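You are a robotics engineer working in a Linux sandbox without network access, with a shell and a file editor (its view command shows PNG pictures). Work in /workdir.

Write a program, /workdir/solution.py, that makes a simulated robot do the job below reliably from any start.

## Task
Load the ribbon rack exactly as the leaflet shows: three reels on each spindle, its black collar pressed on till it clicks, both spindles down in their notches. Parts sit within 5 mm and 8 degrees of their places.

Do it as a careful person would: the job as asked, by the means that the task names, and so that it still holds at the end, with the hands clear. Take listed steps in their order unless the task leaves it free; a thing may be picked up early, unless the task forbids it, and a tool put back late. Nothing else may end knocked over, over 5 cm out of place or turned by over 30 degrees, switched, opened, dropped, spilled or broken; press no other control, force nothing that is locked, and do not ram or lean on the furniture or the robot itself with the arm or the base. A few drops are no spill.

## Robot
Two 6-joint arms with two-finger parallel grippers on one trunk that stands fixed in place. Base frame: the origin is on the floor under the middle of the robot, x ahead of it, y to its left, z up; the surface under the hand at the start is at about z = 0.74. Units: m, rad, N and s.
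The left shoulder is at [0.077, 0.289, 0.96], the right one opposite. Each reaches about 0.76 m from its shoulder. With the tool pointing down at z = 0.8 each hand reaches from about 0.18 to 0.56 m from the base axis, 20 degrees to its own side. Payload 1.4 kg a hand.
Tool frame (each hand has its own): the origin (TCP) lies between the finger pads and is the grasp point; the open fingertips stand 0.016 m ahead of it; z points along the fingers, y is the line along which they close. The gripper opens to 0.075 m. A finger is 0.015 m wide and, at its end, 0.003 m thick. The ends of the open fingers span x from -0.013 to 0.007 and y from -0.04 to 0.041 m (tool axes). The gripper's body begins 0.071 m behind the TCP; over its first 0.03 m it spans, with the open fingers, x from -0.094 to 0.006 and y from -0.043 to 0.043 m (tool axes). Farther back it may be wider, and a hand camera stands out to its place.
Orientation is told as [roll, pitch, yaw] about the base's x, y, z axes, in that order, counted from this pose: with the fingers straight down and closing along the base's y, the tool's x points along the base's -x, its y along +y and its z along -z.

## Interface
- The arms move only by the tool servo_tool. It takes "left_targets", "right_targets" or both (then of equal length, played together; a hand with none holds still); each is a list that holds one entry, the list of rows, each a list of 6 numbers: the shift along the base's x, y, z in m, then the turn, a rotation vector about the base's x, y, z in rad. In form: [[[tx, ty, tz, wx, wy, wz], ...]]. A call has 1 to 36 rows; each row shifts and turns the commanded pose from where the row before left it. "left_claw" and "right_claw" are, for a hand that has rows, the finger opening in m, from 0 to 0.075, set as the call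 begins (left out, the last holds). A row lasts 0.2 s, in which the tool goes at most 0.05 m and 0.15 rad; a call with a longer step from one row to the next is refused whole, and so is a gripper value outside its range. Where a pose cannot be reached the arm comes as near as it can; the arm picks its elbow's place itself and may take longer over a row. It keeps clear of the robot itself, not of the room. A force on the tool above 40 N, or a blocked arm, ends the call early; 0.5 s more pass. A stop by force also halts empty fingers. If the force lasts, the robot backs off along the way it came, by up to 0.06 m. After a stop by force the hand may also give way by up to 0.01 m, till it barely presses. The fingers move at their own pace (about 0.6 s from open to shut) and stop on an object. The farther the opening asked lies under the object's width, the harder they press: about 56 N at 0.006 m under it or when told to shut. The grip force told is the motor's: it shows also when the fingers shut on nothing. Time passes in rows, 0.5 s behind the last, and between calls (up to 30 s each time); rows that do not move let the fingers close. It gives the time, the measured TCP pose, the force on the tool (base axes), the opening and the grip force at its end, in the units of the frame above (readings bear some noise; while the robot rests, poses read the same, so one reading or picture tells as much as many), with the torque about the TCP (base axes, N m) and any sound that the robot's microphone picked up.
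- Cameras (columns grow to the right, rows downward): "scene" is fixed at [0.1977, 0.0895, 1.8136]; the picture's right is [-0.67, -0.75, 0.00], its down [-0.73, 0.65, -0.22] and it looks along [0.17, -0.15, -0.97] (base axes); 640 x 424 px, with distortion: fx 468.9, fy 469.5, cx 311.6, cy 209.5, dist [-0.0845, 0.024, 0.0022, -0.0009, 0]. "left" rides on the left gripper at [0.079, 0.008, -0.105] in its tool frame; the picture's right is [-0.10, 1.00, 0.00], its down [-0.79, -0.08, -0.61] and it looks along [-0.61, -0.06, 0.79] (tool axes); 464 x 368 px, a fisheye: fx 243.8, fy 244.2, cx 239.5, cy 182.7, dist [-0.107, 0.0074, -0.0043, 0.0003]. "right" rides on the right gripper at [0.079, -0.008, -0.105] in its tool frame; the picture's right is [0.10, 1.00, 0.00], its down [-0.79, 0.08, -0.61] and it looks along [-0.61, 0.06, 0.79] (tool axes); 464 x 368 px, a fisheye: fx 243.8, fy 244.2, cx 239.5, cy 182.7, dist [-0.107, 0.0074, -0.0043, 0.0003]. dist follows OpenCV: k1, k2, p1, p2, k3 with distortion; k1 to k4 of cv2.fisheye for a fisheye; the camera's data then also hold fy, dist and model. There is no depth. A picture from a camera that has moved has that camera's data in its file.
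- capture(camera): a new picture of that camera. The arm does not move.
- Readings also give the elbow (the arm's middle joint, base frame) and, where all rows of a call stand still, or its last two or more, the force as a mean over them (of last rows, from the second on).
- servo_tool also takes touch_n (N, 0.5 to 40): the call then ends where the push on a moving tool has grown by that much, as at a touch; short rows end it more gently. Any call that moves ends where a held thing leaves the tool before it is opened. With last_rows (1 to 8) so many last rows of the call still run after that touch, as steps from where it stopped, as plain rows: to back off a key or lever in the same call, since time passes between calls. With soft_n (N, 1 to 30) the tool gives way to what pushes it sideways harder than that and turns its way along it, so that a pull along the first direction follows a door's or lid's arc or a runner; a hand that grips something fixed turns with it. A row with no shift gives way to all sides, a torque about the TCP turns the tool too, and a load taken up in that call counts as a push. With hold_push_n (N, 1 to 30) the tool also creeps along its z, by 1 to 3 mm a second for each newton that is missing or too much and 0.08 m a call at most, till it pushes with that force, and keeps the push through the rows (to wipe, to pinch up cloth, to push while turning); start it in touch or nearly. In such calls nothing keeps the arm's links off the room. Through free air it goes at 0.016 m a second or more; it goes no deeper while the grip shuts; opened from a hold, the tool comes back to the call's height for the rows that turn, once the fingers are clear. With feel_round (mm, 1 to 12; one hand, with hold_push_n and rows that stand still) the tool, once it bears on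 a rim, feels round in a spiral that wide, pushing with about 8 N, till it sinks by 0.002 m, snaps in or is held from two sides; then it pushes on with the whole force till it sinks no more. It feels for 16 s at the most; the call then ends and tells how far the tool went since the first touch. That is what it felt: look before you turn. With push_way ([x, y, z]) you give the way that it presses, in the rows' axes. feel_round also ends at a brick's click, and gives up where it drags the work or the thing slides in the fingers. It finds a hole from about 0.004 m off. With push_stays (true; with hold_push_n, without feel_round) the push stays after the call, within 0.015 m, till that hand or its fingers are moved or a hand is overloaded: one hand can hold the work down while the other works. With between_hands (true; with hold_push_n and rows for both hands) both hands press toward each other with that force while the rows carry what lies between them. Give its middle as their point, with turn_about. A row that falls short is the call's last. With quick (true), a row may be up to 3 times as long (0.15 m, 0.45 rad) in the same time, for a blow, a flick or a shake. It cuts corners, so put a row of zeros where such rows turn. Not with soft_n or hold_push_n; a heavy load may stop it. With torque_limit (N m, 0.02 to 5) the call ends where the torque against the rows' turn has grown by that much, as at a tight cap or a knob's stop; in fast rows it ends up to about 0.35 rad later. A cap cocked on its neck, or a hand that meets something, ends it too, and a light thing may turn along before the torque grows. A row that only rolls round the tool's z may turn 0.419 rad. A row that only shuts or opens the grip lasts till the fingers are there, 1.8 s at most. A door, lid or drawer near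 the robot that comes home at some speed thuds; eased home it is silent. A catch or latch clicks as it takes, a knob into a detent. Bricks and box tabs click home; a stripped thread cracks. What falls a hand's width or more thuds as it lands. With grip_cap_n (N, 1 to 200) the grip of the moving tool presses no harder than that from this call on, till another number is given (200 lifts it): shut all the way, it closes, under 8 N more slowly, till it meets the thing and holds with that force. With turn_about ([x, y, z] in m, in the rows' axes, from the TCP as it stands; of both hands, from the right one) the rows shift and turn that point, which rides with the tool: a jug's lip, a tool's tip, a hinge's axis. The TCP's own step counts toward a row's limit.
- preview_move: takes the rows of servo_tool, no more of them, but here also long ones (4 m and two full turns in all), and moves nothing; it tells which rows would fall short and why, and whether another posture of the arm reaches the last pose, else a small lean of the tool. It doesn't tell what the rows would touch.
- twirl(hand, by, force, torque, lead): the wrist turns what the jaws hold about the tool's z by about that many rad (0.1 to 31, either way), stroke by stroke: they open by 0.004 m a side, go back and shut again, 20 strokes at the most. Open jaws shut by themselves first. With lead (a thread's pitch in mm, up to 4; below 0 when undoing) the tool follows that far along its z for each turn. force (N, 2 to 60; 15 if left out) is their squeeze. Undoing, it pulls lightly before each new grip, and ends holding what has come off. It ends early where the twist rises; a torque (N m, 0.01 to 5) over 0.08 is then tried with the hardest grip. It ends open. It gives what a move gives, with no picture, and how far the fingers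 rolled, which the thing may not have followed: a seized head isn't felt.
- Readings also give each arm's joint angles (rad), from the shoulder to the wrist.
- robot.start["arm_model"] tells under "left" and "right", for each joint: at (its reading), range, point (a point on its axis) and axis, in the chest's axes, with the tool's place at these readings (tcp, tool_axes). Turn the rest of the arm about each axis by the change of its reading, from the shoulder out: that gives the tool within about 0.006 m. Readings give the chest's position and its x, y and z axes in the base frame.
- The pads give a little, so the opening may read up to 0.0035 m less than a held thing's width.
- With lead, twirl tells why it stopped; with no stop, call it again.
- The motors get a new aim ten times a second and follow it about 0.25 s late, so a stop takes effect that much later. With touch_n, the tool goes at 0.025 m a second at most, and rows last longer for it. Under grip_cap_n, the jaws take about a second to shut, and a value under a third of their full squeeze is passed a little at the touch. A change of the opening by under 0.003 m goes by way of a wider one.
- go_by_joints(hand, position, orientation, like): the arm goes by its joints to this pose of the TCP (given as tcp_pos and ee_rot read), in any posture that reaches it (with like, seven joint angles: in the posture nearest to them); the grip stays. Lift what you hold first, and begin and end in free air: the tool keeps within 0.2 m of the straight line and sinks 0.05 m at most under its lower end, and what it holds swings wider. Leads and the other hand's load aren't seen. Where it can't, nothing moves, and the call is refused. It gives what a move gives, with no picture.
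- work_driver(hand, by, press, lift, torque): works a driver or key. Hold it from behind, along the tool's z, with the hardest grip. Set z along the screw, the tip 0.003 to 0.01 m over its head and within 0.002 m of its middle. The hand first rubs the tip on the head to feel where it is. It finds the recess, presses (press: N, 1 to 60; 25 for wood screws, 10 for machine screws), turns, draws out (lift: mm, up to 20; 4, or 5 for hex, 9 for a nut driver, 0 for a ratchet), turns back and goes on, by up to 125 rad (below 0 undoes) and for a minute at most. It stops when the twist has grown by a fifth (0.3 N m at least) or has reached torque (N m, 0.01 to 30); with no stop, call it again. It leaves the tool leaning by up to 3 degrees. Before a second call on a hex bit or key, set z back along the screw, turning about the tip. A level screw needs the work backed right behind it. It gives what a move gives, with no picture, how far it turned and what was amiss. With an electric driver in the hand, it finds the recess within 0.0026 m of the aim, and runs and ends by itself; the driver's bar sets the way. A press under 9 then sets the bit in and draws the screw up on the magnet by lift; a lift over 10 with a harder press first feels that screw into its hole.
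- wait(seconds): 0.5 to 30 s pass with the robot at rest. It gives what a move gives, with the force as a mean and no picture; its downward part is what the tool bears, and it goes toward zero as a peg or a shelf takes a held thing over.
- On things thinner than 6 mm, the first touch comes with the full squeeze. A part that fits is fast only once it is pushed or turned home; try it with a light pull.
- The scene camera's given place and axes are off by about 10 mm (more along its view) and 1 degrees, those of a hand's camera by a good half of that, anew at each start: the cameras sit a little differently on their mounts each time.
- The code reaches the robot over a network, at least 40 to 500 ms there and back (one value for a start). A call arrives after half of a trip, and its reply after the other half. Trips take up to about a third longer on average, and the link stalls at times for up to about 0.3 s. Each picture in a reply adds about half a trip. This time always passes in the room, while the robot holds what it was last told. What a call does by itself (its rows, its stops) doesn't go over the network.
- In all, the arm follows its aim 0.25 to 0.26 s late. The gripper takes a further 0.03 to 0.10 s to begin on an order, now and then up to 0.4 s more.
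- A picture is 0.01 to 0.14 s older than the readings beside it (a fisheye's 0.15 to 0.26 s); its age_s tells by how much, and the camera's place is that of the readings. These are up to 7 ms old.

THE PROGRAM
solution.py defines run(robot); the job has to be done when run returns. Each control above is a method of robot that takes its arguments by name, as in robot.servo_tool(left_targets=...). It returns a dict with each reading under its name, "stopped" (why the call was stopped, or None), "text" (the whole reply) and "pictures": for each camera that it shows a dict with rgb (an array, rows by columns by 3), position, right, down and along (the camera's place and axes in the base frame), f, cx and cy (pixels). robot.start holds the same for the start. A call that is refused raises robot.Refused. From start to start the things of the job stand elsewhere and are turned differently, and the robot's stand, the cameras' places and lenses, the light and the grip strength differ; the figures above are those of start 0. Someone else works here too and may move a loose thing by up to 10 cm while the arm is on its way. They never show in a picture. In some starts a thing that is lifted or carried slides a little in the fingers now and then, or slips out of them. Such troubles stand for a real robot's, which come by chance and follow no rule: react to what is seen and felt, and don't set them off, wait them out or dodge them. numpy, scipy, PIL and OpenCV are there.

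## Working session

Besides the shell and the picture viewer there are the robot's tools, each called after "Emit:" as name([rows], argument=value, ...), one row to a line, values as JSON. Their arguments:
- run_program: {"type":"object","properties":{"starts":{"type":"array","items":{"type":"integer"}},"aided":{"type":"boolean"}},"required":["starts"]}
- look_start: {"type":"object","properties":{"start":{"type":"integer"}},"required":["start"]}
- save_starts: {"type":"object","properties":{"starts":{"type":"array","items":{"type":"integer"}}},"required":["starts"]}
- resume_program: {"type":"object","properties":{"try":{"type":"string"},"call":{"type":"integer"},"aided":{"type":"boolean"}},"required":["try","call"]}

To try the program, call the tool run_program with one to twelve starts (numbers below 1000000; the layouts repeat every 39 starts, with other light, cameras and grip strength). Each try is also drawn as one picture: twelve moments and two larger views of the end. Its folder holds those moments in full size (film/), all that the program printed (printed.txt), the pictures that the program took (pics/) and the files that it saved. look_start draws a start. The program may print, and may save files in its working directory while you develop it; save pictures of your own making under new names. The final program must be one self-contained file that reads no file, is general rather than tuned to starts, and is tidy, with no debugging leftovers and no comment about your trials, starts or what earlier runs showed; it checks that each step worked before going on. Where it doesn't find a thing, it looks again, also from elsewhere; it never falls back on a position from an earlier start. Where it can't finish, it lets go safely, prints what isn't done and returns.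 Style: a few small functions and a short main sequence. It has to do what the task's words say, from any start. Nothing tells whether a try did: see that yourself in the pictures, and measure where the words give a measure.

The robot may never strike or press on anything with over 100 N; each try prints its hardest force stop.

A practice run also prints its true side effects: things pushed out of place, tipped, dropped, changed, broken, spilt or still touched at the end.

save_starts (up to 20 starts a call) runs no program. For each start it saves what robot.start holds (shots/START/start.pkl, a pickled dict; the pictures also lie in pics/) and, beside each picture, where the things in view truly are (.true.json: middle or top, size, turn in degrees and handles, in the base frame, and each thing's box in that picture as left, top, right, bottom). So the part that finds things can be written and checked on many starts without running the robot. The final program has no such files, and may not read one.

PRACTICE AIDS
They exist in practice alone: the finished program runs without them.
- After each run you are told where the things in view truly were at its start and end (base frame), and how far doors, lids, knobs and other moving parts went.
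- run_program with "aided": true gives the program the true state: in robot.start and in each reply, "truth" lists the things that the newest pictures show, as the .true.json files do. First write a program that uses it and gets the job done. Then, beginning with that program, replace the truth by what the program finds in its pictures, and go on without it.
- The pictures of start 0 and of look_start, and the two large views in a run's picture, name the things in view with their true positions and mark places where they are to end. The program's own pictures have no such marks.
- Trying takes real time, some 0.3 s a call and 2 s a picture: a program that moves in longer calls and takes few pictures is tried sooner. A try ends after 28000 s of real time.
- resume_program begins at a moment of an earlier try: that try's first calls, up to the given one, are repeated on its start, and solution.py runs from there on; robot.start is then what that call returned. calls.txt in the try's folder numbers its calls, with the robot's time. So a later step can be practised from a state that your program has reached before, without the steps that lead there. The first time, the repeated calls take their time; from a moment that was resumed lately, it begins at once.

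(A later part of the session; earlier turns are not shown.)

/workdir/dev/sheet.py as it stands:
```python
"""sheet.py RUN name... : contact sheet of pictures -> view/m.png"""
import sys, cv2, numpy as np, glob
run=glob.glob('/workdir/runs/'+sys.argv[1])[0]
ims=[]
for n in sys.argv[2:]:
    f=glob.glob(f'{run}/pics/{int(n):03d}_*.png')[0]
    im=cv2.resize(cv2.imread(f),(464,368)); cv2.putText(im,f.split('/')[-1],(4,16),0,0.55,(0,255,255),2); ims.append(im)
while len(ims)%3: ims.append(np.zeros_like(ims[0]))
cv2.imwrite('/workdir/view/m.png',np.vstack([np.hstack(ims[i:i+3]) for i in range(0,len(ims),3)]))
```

View /workdir/view/m.png

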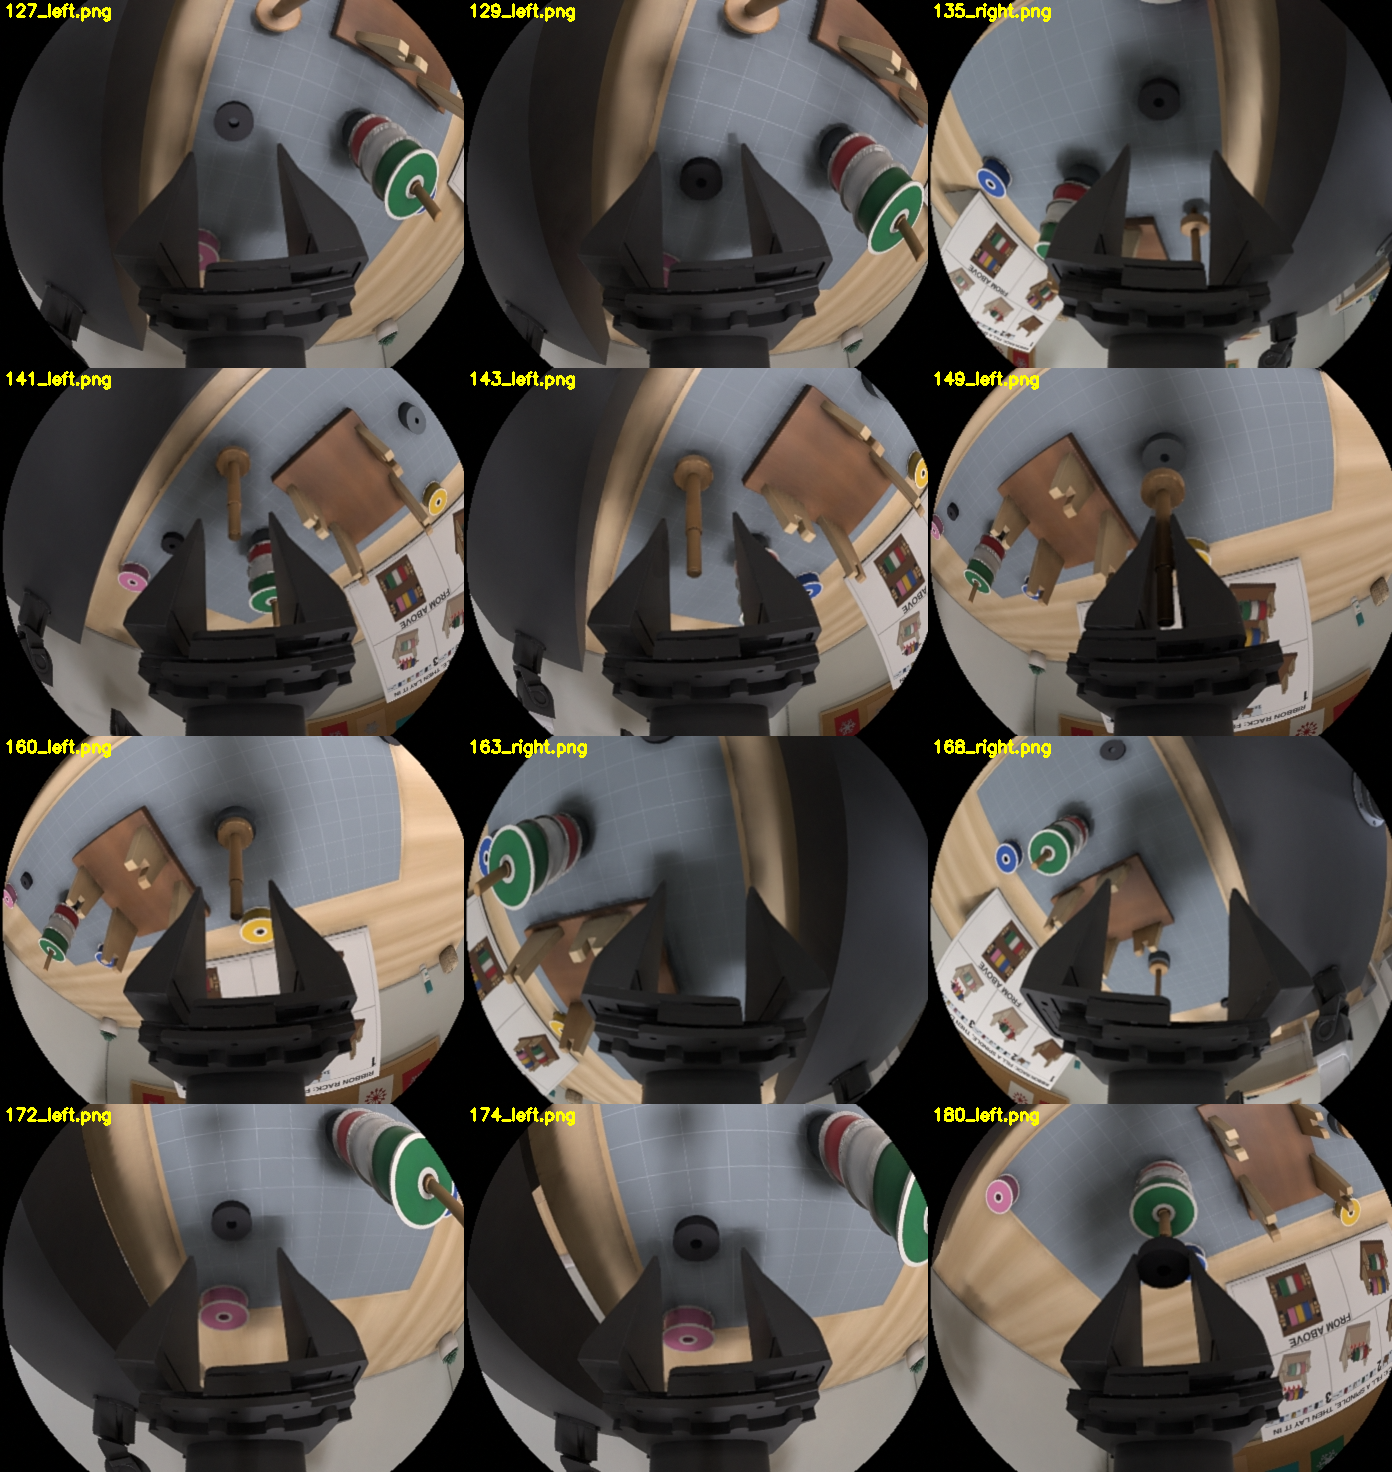

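Emit:
run_program(starts=[187,188,189,190,191,192,193,194,195,196,197,198])

```text
start 187: the program ran to its end; ended at 665 s after 299 calls; force stops 0; side effects: none; picture: runs/035_start187/film.png
truly, at the start (base frame, m): wooden spindle middle [0.486, 0.052, 0.813], turned -120.0 degrees; red ribbon reel middle [0.487, -0.352, 0.76], turned 174.0 degrees; white ribbon reel middle [0.214, 0.113, 0.76], turned -144.0 degrees; green ribbon reel middle [0.274, 0.011, 0.76], turned -20.0 degrees; wooden spindle middle [0.214, -0.402, 0.813], turned 7.0 degrees; blue ribbon reel middle [0.296, -0.39, 0.76], turned 45.0 degrees; yellow ribbon reel middle [0.393, 0.177, 0.76], turned -118.0 degrees; pink ribbon reel middle [0.435, -0.489, 0.751], turned 3.0 degrees; black collar middle [0.203, -0.23, 0.755], turned -72.0 degrees; black collar middle [0.361, -0.306, 0.755], turned 130.0 degrees; ribbon rack middle [0.36, -0.115, 0.796], turned -90.0 degrees; ribbon project board middle [0.34, -0.115, 0.754], turned -90.0 degrees; ribbon leaflet middle [0.677, -0.093, 0.873], turned -101.0 degrees
truly, at the end (base frame, m): wooden spindle middle [0.4, -0.114, 0.831], turned 0.0 degrees; red ribbon reel middle [0.321, -0.091, 0.804], turned 0.0 degrees; white ribbon reel middle [0.321, -0.113, 0.804], turned 0.0 degrees; green ribbon reel middle [0.321, -0.136, 0.804], turned -180.0 degrees; wooden spindle middle [0.321, -0.114, 0.805], turned -180.0 degrees; blue ribbon reel middle [0.4, -0.091, 0.83], turned 0.0 degrees; yellow ribbon reel middle [0.4, -0.115, 0.83], turned 0.0 degrees; pink ribbon reel middle [0.4, -0.137, 0.83], turned -180.0 degrees; black collar middle [0.4, -0.154, 0.831], turned -180.0 degrees; black collar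 middle [0.321, -0.154, 0.805], turned 0.0 degrees; ribbon rack middle [0.36, -0.115, 0.796], turned -90.0 degrees; ribbon project board middle [0.34, -0.115, 0.754], turned -90.0 degrees

start 188: the program ran to its end; ended at 616 s after 348 calls; force stops 0; side effects: none; picture: runs/035_start188/film.png
truly, at the start (base frame, m): wooden spindle middle [0.234, -0.054, 0.813], turned -10.0 degrees; red ribbon reel middle [0.224, -0.318, 0.76], turned -101.0 degrees; white ribbon reel middle [0.275, 0.273, 0.76], turned -112.0 degrees; green ribbon reel middle [0.407, 0.262, 0.76], turned -14.0 degrees; wooden spindle middle [0.34, -0.383, 0.804], turned 71.0 degrees; blue ribbon reel middle [0.497, -0.177, 0.758], turned -84.0 degrees; yellow ribbon reel middle [0.484, 0.181, 0.76], turned -13.0 degrees; pink ribbon reel middle [0.415, -0.295, 0.76], turned 177.0 degrees; black collar middle [0.423, -0.138, 0.755], turned -152.0 degrees; black collar middle [0.2, 0.1, 0.755], turned 99.0 degrees; ribbon rack middle [0.36, -0.015, 0.796], turned -90.0 degrees; ribbon project board middle [0.34, -0.015, 0.754], turned -90.0 degrees; ribbon leaflet middle [0.672, -0.067, 0.873], turned -92.0 degrees
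truly, at the end (base frame, m): wooden spindle middle [0.32, -0.015, 0.805], turned -180.0 degrees; red ribbon reel middle [0.32, 0.008, 0.804], turned 0.0 degrees; white ribbon reel middle [0.32, -0.016, 0.804], turned 0.0 degrees; green ribbon reel middle [0.32, -0.038, 0.804], turned -180.0 degrees; wooden spindle middle [0.4, -0.016, 0.831], turned 0.0 degrees; blue ribbon reel middle [0.401, 0.007, 0.83], turned 180.0 degrees; yellow ribbon reel middle [0.4, -0.016, 0.83], turned 179.0 degrees; pink ribbon reel middle [0.4, -0.039, 0.83], turned -1.0 degrees; black collar middle [0.32, -0.055, 0.805], turned -180.0 degrees; black collar middle [0.4, -0.056, 0.831], turned 180.0 degrees

start 189: the program ran to its end; ended at 786 s after 431 calls; force stops 0; side effects: none; picture: runs/035_start189/film.png
truly, at the start (base frame, m): wooden spindle middle [0.359, 0.102, 0.813], turned -90.0 degrees; red ribbon reel middle [0.546, -0.353, 0.759], turned -20.0 degrees; white ribbon reel middle [0.3, 0.195, 0.76], turned -35.0 degrees; green ribbon reel middle [0.535, 0.065, 0.76], turned -65.0 degrees; wooden spindle middle [0.525, -0.093, 0.813], turned 103.0 degrees; blue ribbon reel middle [0.281, -0.26, 0.76], turned 2.0 degrees; yellow ribbon reel middle [0.444, 0.293, 0.756], turned 178.0 degrees; pink ribbon reel middle [0.274, -0.121, 0.76], turned 107.0 degrees; black collar middle [0.233, 0.013, 0.752], turned 121.0 degrees; black collar middle [0.458, -0.165, 0.755], turned -102.0 degrees; ribbon rack middle [0.41, -0.065, 0.796], turned -90.0 degrees; ribbon project board middle [0.39, -0.065, 0.754], turned -90.0 degrees
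truly, at the end (base frame, m): wooden spindle middle [0.451, -0.064, 0.831], turned 0.0 degrees; red ribbon reel middle [0.37, -0.042, 0.804], turned -180.0 degrees; white ribbon reel middle [0.371, -0.064, 0.804], turned -180.0 degrees; green ribbon reel middle [0.37, -0.087, 0.804], turned 0.0 degrees; wooden spindle middle [0.37, -0.065, 0.805], turned 0.0 degrees; blue ribbon reel middle [0.451, -0.041, 0.83], turned -180.0 degrees; yellow ribbon reel middle [0.451, -0.065, 0.83], turned 180.0 degrees; pink ribbon reel middle [0.451, -0.087, 0.83], turned 180.0 degrees; black collar middle [0.451, -0.104, 0.831], turned -180.0 degrees; black collar middle [0.371, -0.105, 0.805], turned -180.0 degrees
Setback: the collar part is not where it was.

start 190: the program ran to its end; ended at 565 s after 314 calls; force stops 0; side effects: none; picture: runs/035_start190/film.png
truly, at the start (base frame, m): wooden spindle middle [0.266, 0.277, 0.813], turned -26.0 degrees; red ribbon reel middle [0.358, -0.162, 0.76], turned 13.0 degrees; white ribbon reel middle [0.497, 0.343, 0.76], turned -161.0 degrees; green ribbon reel middle [0.399, 0.279, 0.76], turned 101.0 degrees; wooden spindle middle [0.531, -0.296, 0.813], turned -91.0 degrees; blue ribbon reel middle [0.274, 0.082, 0.76], turned -179.0 degrees; yellow ribbon reel middle [0.493, 0.184, 0.76], turned 21.0 degrees; pink ribbon reel middle [0.39, -0.33, 0.756], turned 38.0 degrees; black collar middle [0.342, 0.206, 0.755], turned 162.0 degrees; black collar middle [0.235, -0.162, 0.753], turned -81.0 degrees; ribbon rack middle [0.41, 0.035, 0.796], turned -90.0 degrees; ribbon project board middle [0.39, 0.035, 0.754], turned -90.0 degrees
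truly, at the end (base frame, m): wooden spindle middle [0.449, 0.036, 0.831], turned -180.0 degrees; red ribbon reel middle [0.371, 0.058, 0.804], turned 0.0 degrees; white ribbon reel middle [0.371, 0.035, 0.804], turned 0.0 degrees; green ribbon reel middle [0.371, 0.013, 0.804], turned 180.0 degrees; wooden spindle middle [0.371, 0.035, 0.805], turned -180.0 degrees; blue ribbon reel middle [0.449, 0.059, 0.83], turned 0.0 degrees; yellow ribbon reel middle [0.449, 0.036, 0.83], turned -180.0 degrees; pink ribbon reel middle [0.45, 0.014, 0.83], turned -180.0 degrees; black collar middle [0.449, -0.004, 0.831], turned 0.0 degrees; black collar middle [0.371, -0.005, 0.805], turned 0.0 degrees

start 191: the program ran to its end; ended at 586 s after 349 calls; force stops 0; side effects: none; picture: runs/035_start191/film.png
truly, at the start (base frame, m): wooden spindle middle [0.551, -0.095, 0.804], turned -12.0 degrees; red ribbon reel middle [0.29, -0.395, 0.76], turned 151.0 degrees; white ribbon reel middle [0.265, 0.074, 0.76], turned 9.0 degrees; green ribbon reel middle [0.281, 0.201, 0.76], turned -66.0 degrees; wooden spindle middle [0.495, 0.075, 0.813], turned -18.0 degrees; blue ribbon reel middle [0.471, -0.457, 0.751], turned -78.0 degrees; yellow ribbon reel middle [0.456, 0.187, 0.76], turned -147.0 degrees; pink ribbon reel middle [0.463, -0.306, 0.76], turned -147.0 degrees; black collar middle [0.292, 0.002, 0.755], turned -115.0 degrees; black collar middle [0.528, 0.015, 0.755], turned 86.0 degrees; ribbon rack middle [0.41, -0.065, 0.796], turned -90.0 degrees; ribbon project board middle [0.39, -0.065, 0.754], turned -90.0 degrees
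truly, at the end (base frame, m): wooden spindle middle [0.37, -0.065, 0.805], turned 180.0 degrees; red ribbon reel middle [0.37, -0.042, 0.804], turned 0.0 degrees; white ribbon reel middle [0.37, -0.066, 0.804], turned 180.0 degrees; green ribbon reel middle [0.369, -0.088, 0.804], turned 0.0 degrees; wooden spindle middle [0.449, -0.065, 0.831], turned -180.0 degrees; blue ribbon reel middle [0.449, -0.042, 0.83], turned -180.0 degrees; yellow ribbon reel middle [0.449, -0.065, 0.83], turned 0.0 degrees; pink ribbon reel middle [0.449, -0.087, 0.83], turned 0.0 degrees; black collar middle [0.449, -0.105, 0.831], turned 0.0 degrees; black collar middle [0.369, -0.105, 0.805], turned 180.0 degrees
Setback: the collar part is not where it was.
Setback: the collar part is not where it was.

start 192: the program ran to its end; ended at 927 s after 449 calls; force stops 0; side effects: none; picture: runs/035_start192/film.png
truly, at the start (base frame, m): wooden spindle middle [0.294, 0.246, 0.813], turned 87.0 degrees; red ribbon reel middle [0.307, -0.026, 0.76], turned 83.0 degrees; white ribbon reel middle [0.599, 0.033, 0.758], turned -90.0 degrees; green ribbon reel middle [0.447, 0.242, 0.76], turned -149.0 degrees; wooden spindle middle [0.493, 0.155, 0.813], turned 106.0 degrees; blue ribbon reel middle [0.514, -0.186, 0.76], turned -174.0 degrees; yellow ribbon reel middle [0.584, 0.309, 0.76], turned 106.0 degrees; pink ribbon reel middle [0.636, -0.28, 0.751], turned -99.0 degrees; black collar middle [0.417, 0.406, 0.746], turned -94.0 degrees; black collar middle [0.357, -0.345, 0.746], turned 159.0 degrees; ribbon rack middle [0.46, 0.035, 0.796], turned -90.0 degrees; ribbon project board middle [0.44, 0.035, 0.754], turned -90.0 degrees
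truly, at the end (base frame, m): wooden spindle middle [0.5, 0.036, 0.831], turned -180.0 degrees; red ribbon reel middle [0.42, 0.059, 0.804], turned 180.0 degrees; white ribbon reel middle [0.42, 0.036, 0.804], turned 0.0 degrees; green ribbon reel middle [0.421, 0.013, 0.804], turned 180.0 degrees; wooden spindle middle [0.42, 0.036, 0.805], turned 180.0 degrees; blue ribbon reel middle [0.499, 0.059, 0.83], turned 0.0 degrees; yellow ribbon reel middle [0.5, 0.036, 0.83], turned 180.0 degrees; pink ribbon reel middle [0.499, 0.014, 0.83], turned -180.0 degrees; black collar middle [0.5, -0.004, 0.831], turned 0.0 degrees; black collar middle [0.42, -0.004, 0.805], turned 0.0 degrees
Setback: the white part lies otherwise than planned.
Setback: the collar part is not where it was.
Setback: the collar part is not where it was.

start 193: the program ran to its end; ended at 714 s after 324 calls; force stops 0; side effects: none; picture: runs/035_start193/film.png
truly, at the start (base frame, m): wooden spindle middle [0.354, 0.268, 0.76], turned -176.0 degrees; red ribbon reel middle [0.289, -0.26, 0.76], turned -62.0 degrees; white ribbon reel middle [0.27, 0.061, 0.76], turned -88.0 degrees; green ribbon reel middle [0.457, 0.316, 0.76], turned 146.0 degrees; wooden spindle middle [0.248, -0.174, 0.813], turned 116.0 degrees; blue ribbon reel middle [0.565, -0.322, 0.751], turned -168.0 degrees; yellow ribbon reel middle [0.282, 0.354, 0.76], turned 112.0 degrees; pink ribbon reel middle [0.447, -0.342, 0.751], turned -156.0 degrees; black collar middle [0.538, 0.116, 0.755], turned 31.0 degrees; black collar middle [0.457, -0.192, 0.755], turned -175.0 degrees; ribbon rack middle [0.41, 0.035, 0.796], turned -90.0 degrees; ribbon project board middle [0.39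, 0.035, 0.754], turned -90.0 degrees; ribbon leaflet middle [0.676, 0.071, 0.873], turned -90.0 degrees
truly, at the end (base frame, m): wooden spindle middle [0.451, 0.035, 0.831], turned -180.0 degrees; red ribbon reel middle [0.37, 0.058, 0.804], turned -180.0 degrees; white ribbon reel middle [0.37, 0.035, 0.804], turned 0.0 degrees; green ribbon reel middle [0.37, 0.012, 0.804], turned -180.0 degrees; wooden spindle middle [0.37, 0.035, 0.805], turned 0.0 degrees; blue ribbon reel middle [0.451, 0.058, 0.83], turned 0.0 degrees; yellow ribbon reel middle [0.45, 0.035, 0.83], turned 180.0 degrees; pink ribbon reel middle [0.451, 0.012, 0.83], turned 180.0 degrees; black collar middle [0.45, -0.005, 0.831], turned 180.0 degrees; black collar middle [0.37, -0.005, 0.805], turned 0.0 degrees
Setback: the green part is not where it was.

start 194: the program ran to its end; ended at 720 s after 411 calls; force stops 0; side effects: none; picture: runs/035_start194/film.png
truly, at the start (base frame, m): wooden spindle middle [0.543, 0.046, 0.76], turned -106.0 degrees; red ribbon reel middle [0.6, -0.414, 0.757], turned -62.0 degrees; white ribbon reel middle [0.299, -0.054, 0.76], turned 118.0 degrees; green ribbon reel middle [0.405, 0.215, 0.76], turned 57.0 degrees; wooden spindle middle [0.622, -0.339, 0.804], turned 66.0 degrees; blue ribbon reel middle [0.506, -0.251, 0.76], turned -112.0 degrees; yellow ribbon reel middle [0.497, 0.283, 0.758], turned -103.0 degrees; pink ribbon reel middle [0.314, -0.288, 0.76], turned -80.0 degrees; black collar middle [0.302, 0.064, 0.755], turned -124.0 degrees; black collar middle [0.414, -0.265, 0.755], turned 50.0 degrees; ribbon rack middle [0.46, -0.065, 0.796], turned -90.0 degrees; ribbon project board middle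 [0.44, -0.065, 0.754], turned -90.0 degrees; ribbon leaflet middle [0.721, 0.046, 0.873], turned -90.0 degrees
truly, at the end (base frame, m): wooden spindle middle [0.5, -0.064, 0.831], turned 180.0 degrees; red ribbon reel middle [0.42, -0.041, 0.804], turned -180.0 degrees; white ribbon reel middle [0.42, -0.064, 0.804], turned 0.0 degrees; green ribbon reel middle [0.421, -0.086, 0.804], turned -180.0 degrees; wooden spindle middle [0.421, -0.064, 0.805], turned 0.0 degrees; blue ribbon reel middle [0.5, -0.041, 0.83], turned 180.0 degrees; yellow ribbon reel middle [0.5, -0.064, 0.83], turned 0.0 degrees; pink ribbon reel middle [0.5, -0.087, 0.83], turned 180.0 degrees; black collar middle [0.5, -0.104, 0.831], turned 0.0 degrees; black collar middle [0.421, -0.104, 0.805], turned -180.0 degrees
Setback: the spindle part is not where it was.

start 195: the program ran to its end; ended at 847 s after 487 calls; force stops 0; side effects: none; picture: runs/035_start195/film.png
truly, at the start (base frame, m): wooden spindle middle [0.572, -0.164, 0.813], turned -146.0 degrees; red ribbon reel middle [0.511, -0.248, 0.76], turned -153.0 degrees; white ribbon reel middle [0.349, 0.089, 0.76], turned -21.0 degrees; green ribbon reel middle [0.435, 0.333, 0.751], turned 128.0 degrees; wooden spindle middle [0.296, 0.01, 0.813], turned -131.0 degrees; blue ribbon reel middle [0.295, -0.322, 0.76], turned -165.0 degrees; yellow ribbon reel middle [0.486, 0.22, 0.76], turned -112.0 degrees; pink ribbon reel middle [0.6, -0.339, 0.758], turned -66.0 degrees; black collar middle [0.328, -0.055, 0.755], turned -161.0 degrees; black collar middle [0.415, -0.233, 0.755], turned -88.0 degrees; ribbon rack middle [0.46, -0.065, 0.796], turned -90.0 degrees; ribbon project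 board middle [0.44, -0.065, 0.754], turned -90.0 degrees
truly, at the end (base frame, m): wooden spindle middle [0.42, -0.065, 0.805], turned 0.0 degrees; red ribbon reel middle [0.42, -0.043, 0.804], turned 0.0 degrees; white ribbon reel middle [0.42, -0.066, 0.804], turned 180.0 degrees; green ribbon reel middle [0.42, -0.088, 0.804], turned 0.0 degrees; wooden spindle middle [0.5, -0.065, 0.831], turned 0.0 degrees; blue ribbon reel middle [0.5, -0.043, 0.83], turned 0.0 degrees; yellow ribbon reel middle [0.5, -0.065, 0.83], turned 0.0 degrees; pink ribbon reel middle [0.5, -0.088, 0.83], turned 0.0 degrees; black collar middle [0.5, -0.105, 0.831], turned 0.0 degrees; black collar middle [0.42, -0.105, 0.805], turned 0.0 degrees

start 196: the program ran to its end; ended at 785 s after 376 calls; force stops 0; side effects: none; picture: runs/035_start196/film.png
truly, at the start (base frame, m): wooden spindle middle [0.239, 0.209, 0.813], turned -118.0 degrees; red ribbon reel middle [0.218, -0.262, 0.76], turned -128.0 degrees; white ribbon reel middle [0.406, 0.242, 0.76], turned -165.0 degrees; green ribbon reel middle [0.216, -0.09, 0.76], turned 64.0 degrees; wooden spindle middle [0.345, 0.117, 0.813], turned 179.0 degrees; blue ribbon reel middle [0.372, -0.463, 0.751], turned -168.0 degrees; yellow ribbon reel middle [0.213, 0.104, 0.76], turned 51.0 degrees; pink ribbon reel middle [0.47, -0.308, 0.76], turned -31.0 degrees; black collar middle [0.496, 0.201, 0.753], turned 11.0 degrees; black collar middle [0.291, -0.185, 0.755], turned -77.0 degrees; ribbon rack middle [0.36, -0.065, 0.796], turned -90.0 degrees; ribbon project board middle [0.34, -0.065, 0.754], turned -90.0 degrees; ribbon leaflet middle [0.663, -0.047, 0.873], turned -98.0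 degrees
truly, at the end (base frame, m): wooden spindle middle [0.4, -0.064, 0.831], turned 0.0 degrees; red ribbon reel middle [0.321, -0.041, 0.804], turned 0.0 degrees; white ribbon reel middle [0.321, -0.064, 0.804], turned -180.0 degrees; green ribbon reel middle [0.321, -0.086, 0.804], turned -180.0 degrees; wooden spindle middle [0.321, -0.064, 0.805], turned 0.0 degrees; blue ribbon reel middle [0.4, -0.043, 0.83], turned 0.0 degrees; yellow ribbon reel middle [0.4, -0.065, 0.83], turned 180.0 degrees; pink ribbon reel middle [0.4, -0.087, 0.83], turned 180.0 degrees; black collar middle [0.4, -0.104, 0.831], turned 0.0 degrees; black collar middle [0.321, -0.104, 0.805], turned -180.0 degrees

start 197: the program ran to its end; ended at 683 s after 378 calls; force stops 0; side effects: none; picture: runs/035_start197/film.png
truly, at the start (base frame, m): wooden spindle middle [0.297, -0.054, 0.813], turned 160.0 degrees; red ribbon reel middle [0.323, 0.021, 0.76], turned 38.0 degrees; white ribbon reel middle [0.331, 0.326, 0.76], turned 71.0 degrees; green ribbon reel middle [0.505, 0.406, 0.76], turned -40.0 degrees; wooden spindle middle [0.342, 0.158, 0.813], turned -169.0 degrees; blue ribbon reel middle [0.448, -0.207, 0.76], turned -90.0 degrees; yellow ribbon reel middle [0.526, 0.199, 0.76], turned -114.0 degrees; pink ribbon reel middle [0.588, 0.039, 0.76], turned 15.0 degrees; black collar middle [0.345, 0.404, 0.755], turned 154.0 degrees; black collar middle [0.488, -0.049, 0.755], turned -42.0 degrees; ribbon rack middle [0.46, 0.085, 0.796], turned -90.0 degrees; ribbon project board middle [0.44, 0.085, 0.754], turned -90.0 degrees
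truly, at the end (base frame, m): wooden spindle middle [0.42, 0.086, 0.805], turned 0.0 degrees; red ribbon reel middle [0.42, 0.109, 0.804], turned -180.0 degrees; white ribbon reel middle [0.421, 0.086, 0.804], turned -180.0 degrees; green ribbon reel middle [0.421, 0.064, 0.804], turned 0.0 degrees; wooden spindle middle [0.5, 0.086, 0.831], turned 0.0 degrees; blue ribbon reel middle [0.5, 0.109, 0.83], turned -180.0 degrees; yellow ribbon reel middle [0.5, 0.085, 0.83], turned -180.0 degrees; pink ribbon reel middle [0.5, 0.063, 0.83], turned -180.0 degrees; black collar middle [0.5, 0.046, 0.831], turned -180.0 degrees; black collar middle [0.42, 0.046, 0.805], turned -180.0 degrees
Setback: the collar part cannot be left there as it is held.

start 198: the program ran to its end; ended at 985 s after 367 calls; force stops 0; side effects: none; picture: runs/035_start198/film.png
truly, at the start (base frame, m): wooden spindle middle [0.469, -0.118, 0.813], turned -89.0 degrees; red ribbon reel middle [0.4, -0.175, 0.76], turned 68.0 degrees; white ribbon reel middle [0.251, 0.329, 0.759], turned 50.0 degrees; green ribbon reel middle [0.42, 0.28, 0.76], turned 130.0 degrees; wooden spindle middle [0.39, -0.392, 0.804], turned -11.0 degrees; blue ribbon reel middle [0.233, -0.036, 0.76], turned 165.0 degrees; yellow ribbon reel middle [0.477, 0.183, 0.76], turned 132.0 degrees; pink ribbon reel middle [0.254, -0.311, 0.76], turned -134.0 degrees; black collar middle [0.244, 0.177, 0.755], turned 41.0 degrees; black collar middle [0.237, -0.217, 0.755], turned 55.0 degrees; ribbon rack middle [0.36, -0.015, 0.796], turned -90.0 degrees; ribbon project board middle [0.34, -0.015, 0.754], turned -90.0 degrees; ribbon leaflet middle [0.65, 0.022, 0.873], turned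 -93.0 degrees
truly, at the end (base frame, m): wooden spindle middle [0.321, -0.014, 0.805], turned 0.0 degrees; red ribbon reel middle [0.321, 0.009, 0.804], turned 180.0 degrees; white ribbon reel middle [0.321, -0.015, 0.804], turned 180.0 degrees; green ribbon reel middle [0.321, -0.037, 0.804], turned 0.0 degrees; wooden spindle middle [0.4, -0.015, 0.831], turned -180.0 degrees; blue ribbon reel middle [0.4, 0.007, 0.83], turned 0.0 degrees; yellow ribbon reel middle [0.4, -0.016, 0.83], turned 0.0 degrees; pink ribbon reel middle [0.4, -0.038, 0.83], turned 180.0 degrees; black collar middle [0.4, -0.055, 0.831], turned -180.0 degrees; black collar middle [0.321, -0.054, 0.805], turned 180.0 degrees
Setback: the green part is not where it was.
Setback: the green part is not where it was.
```

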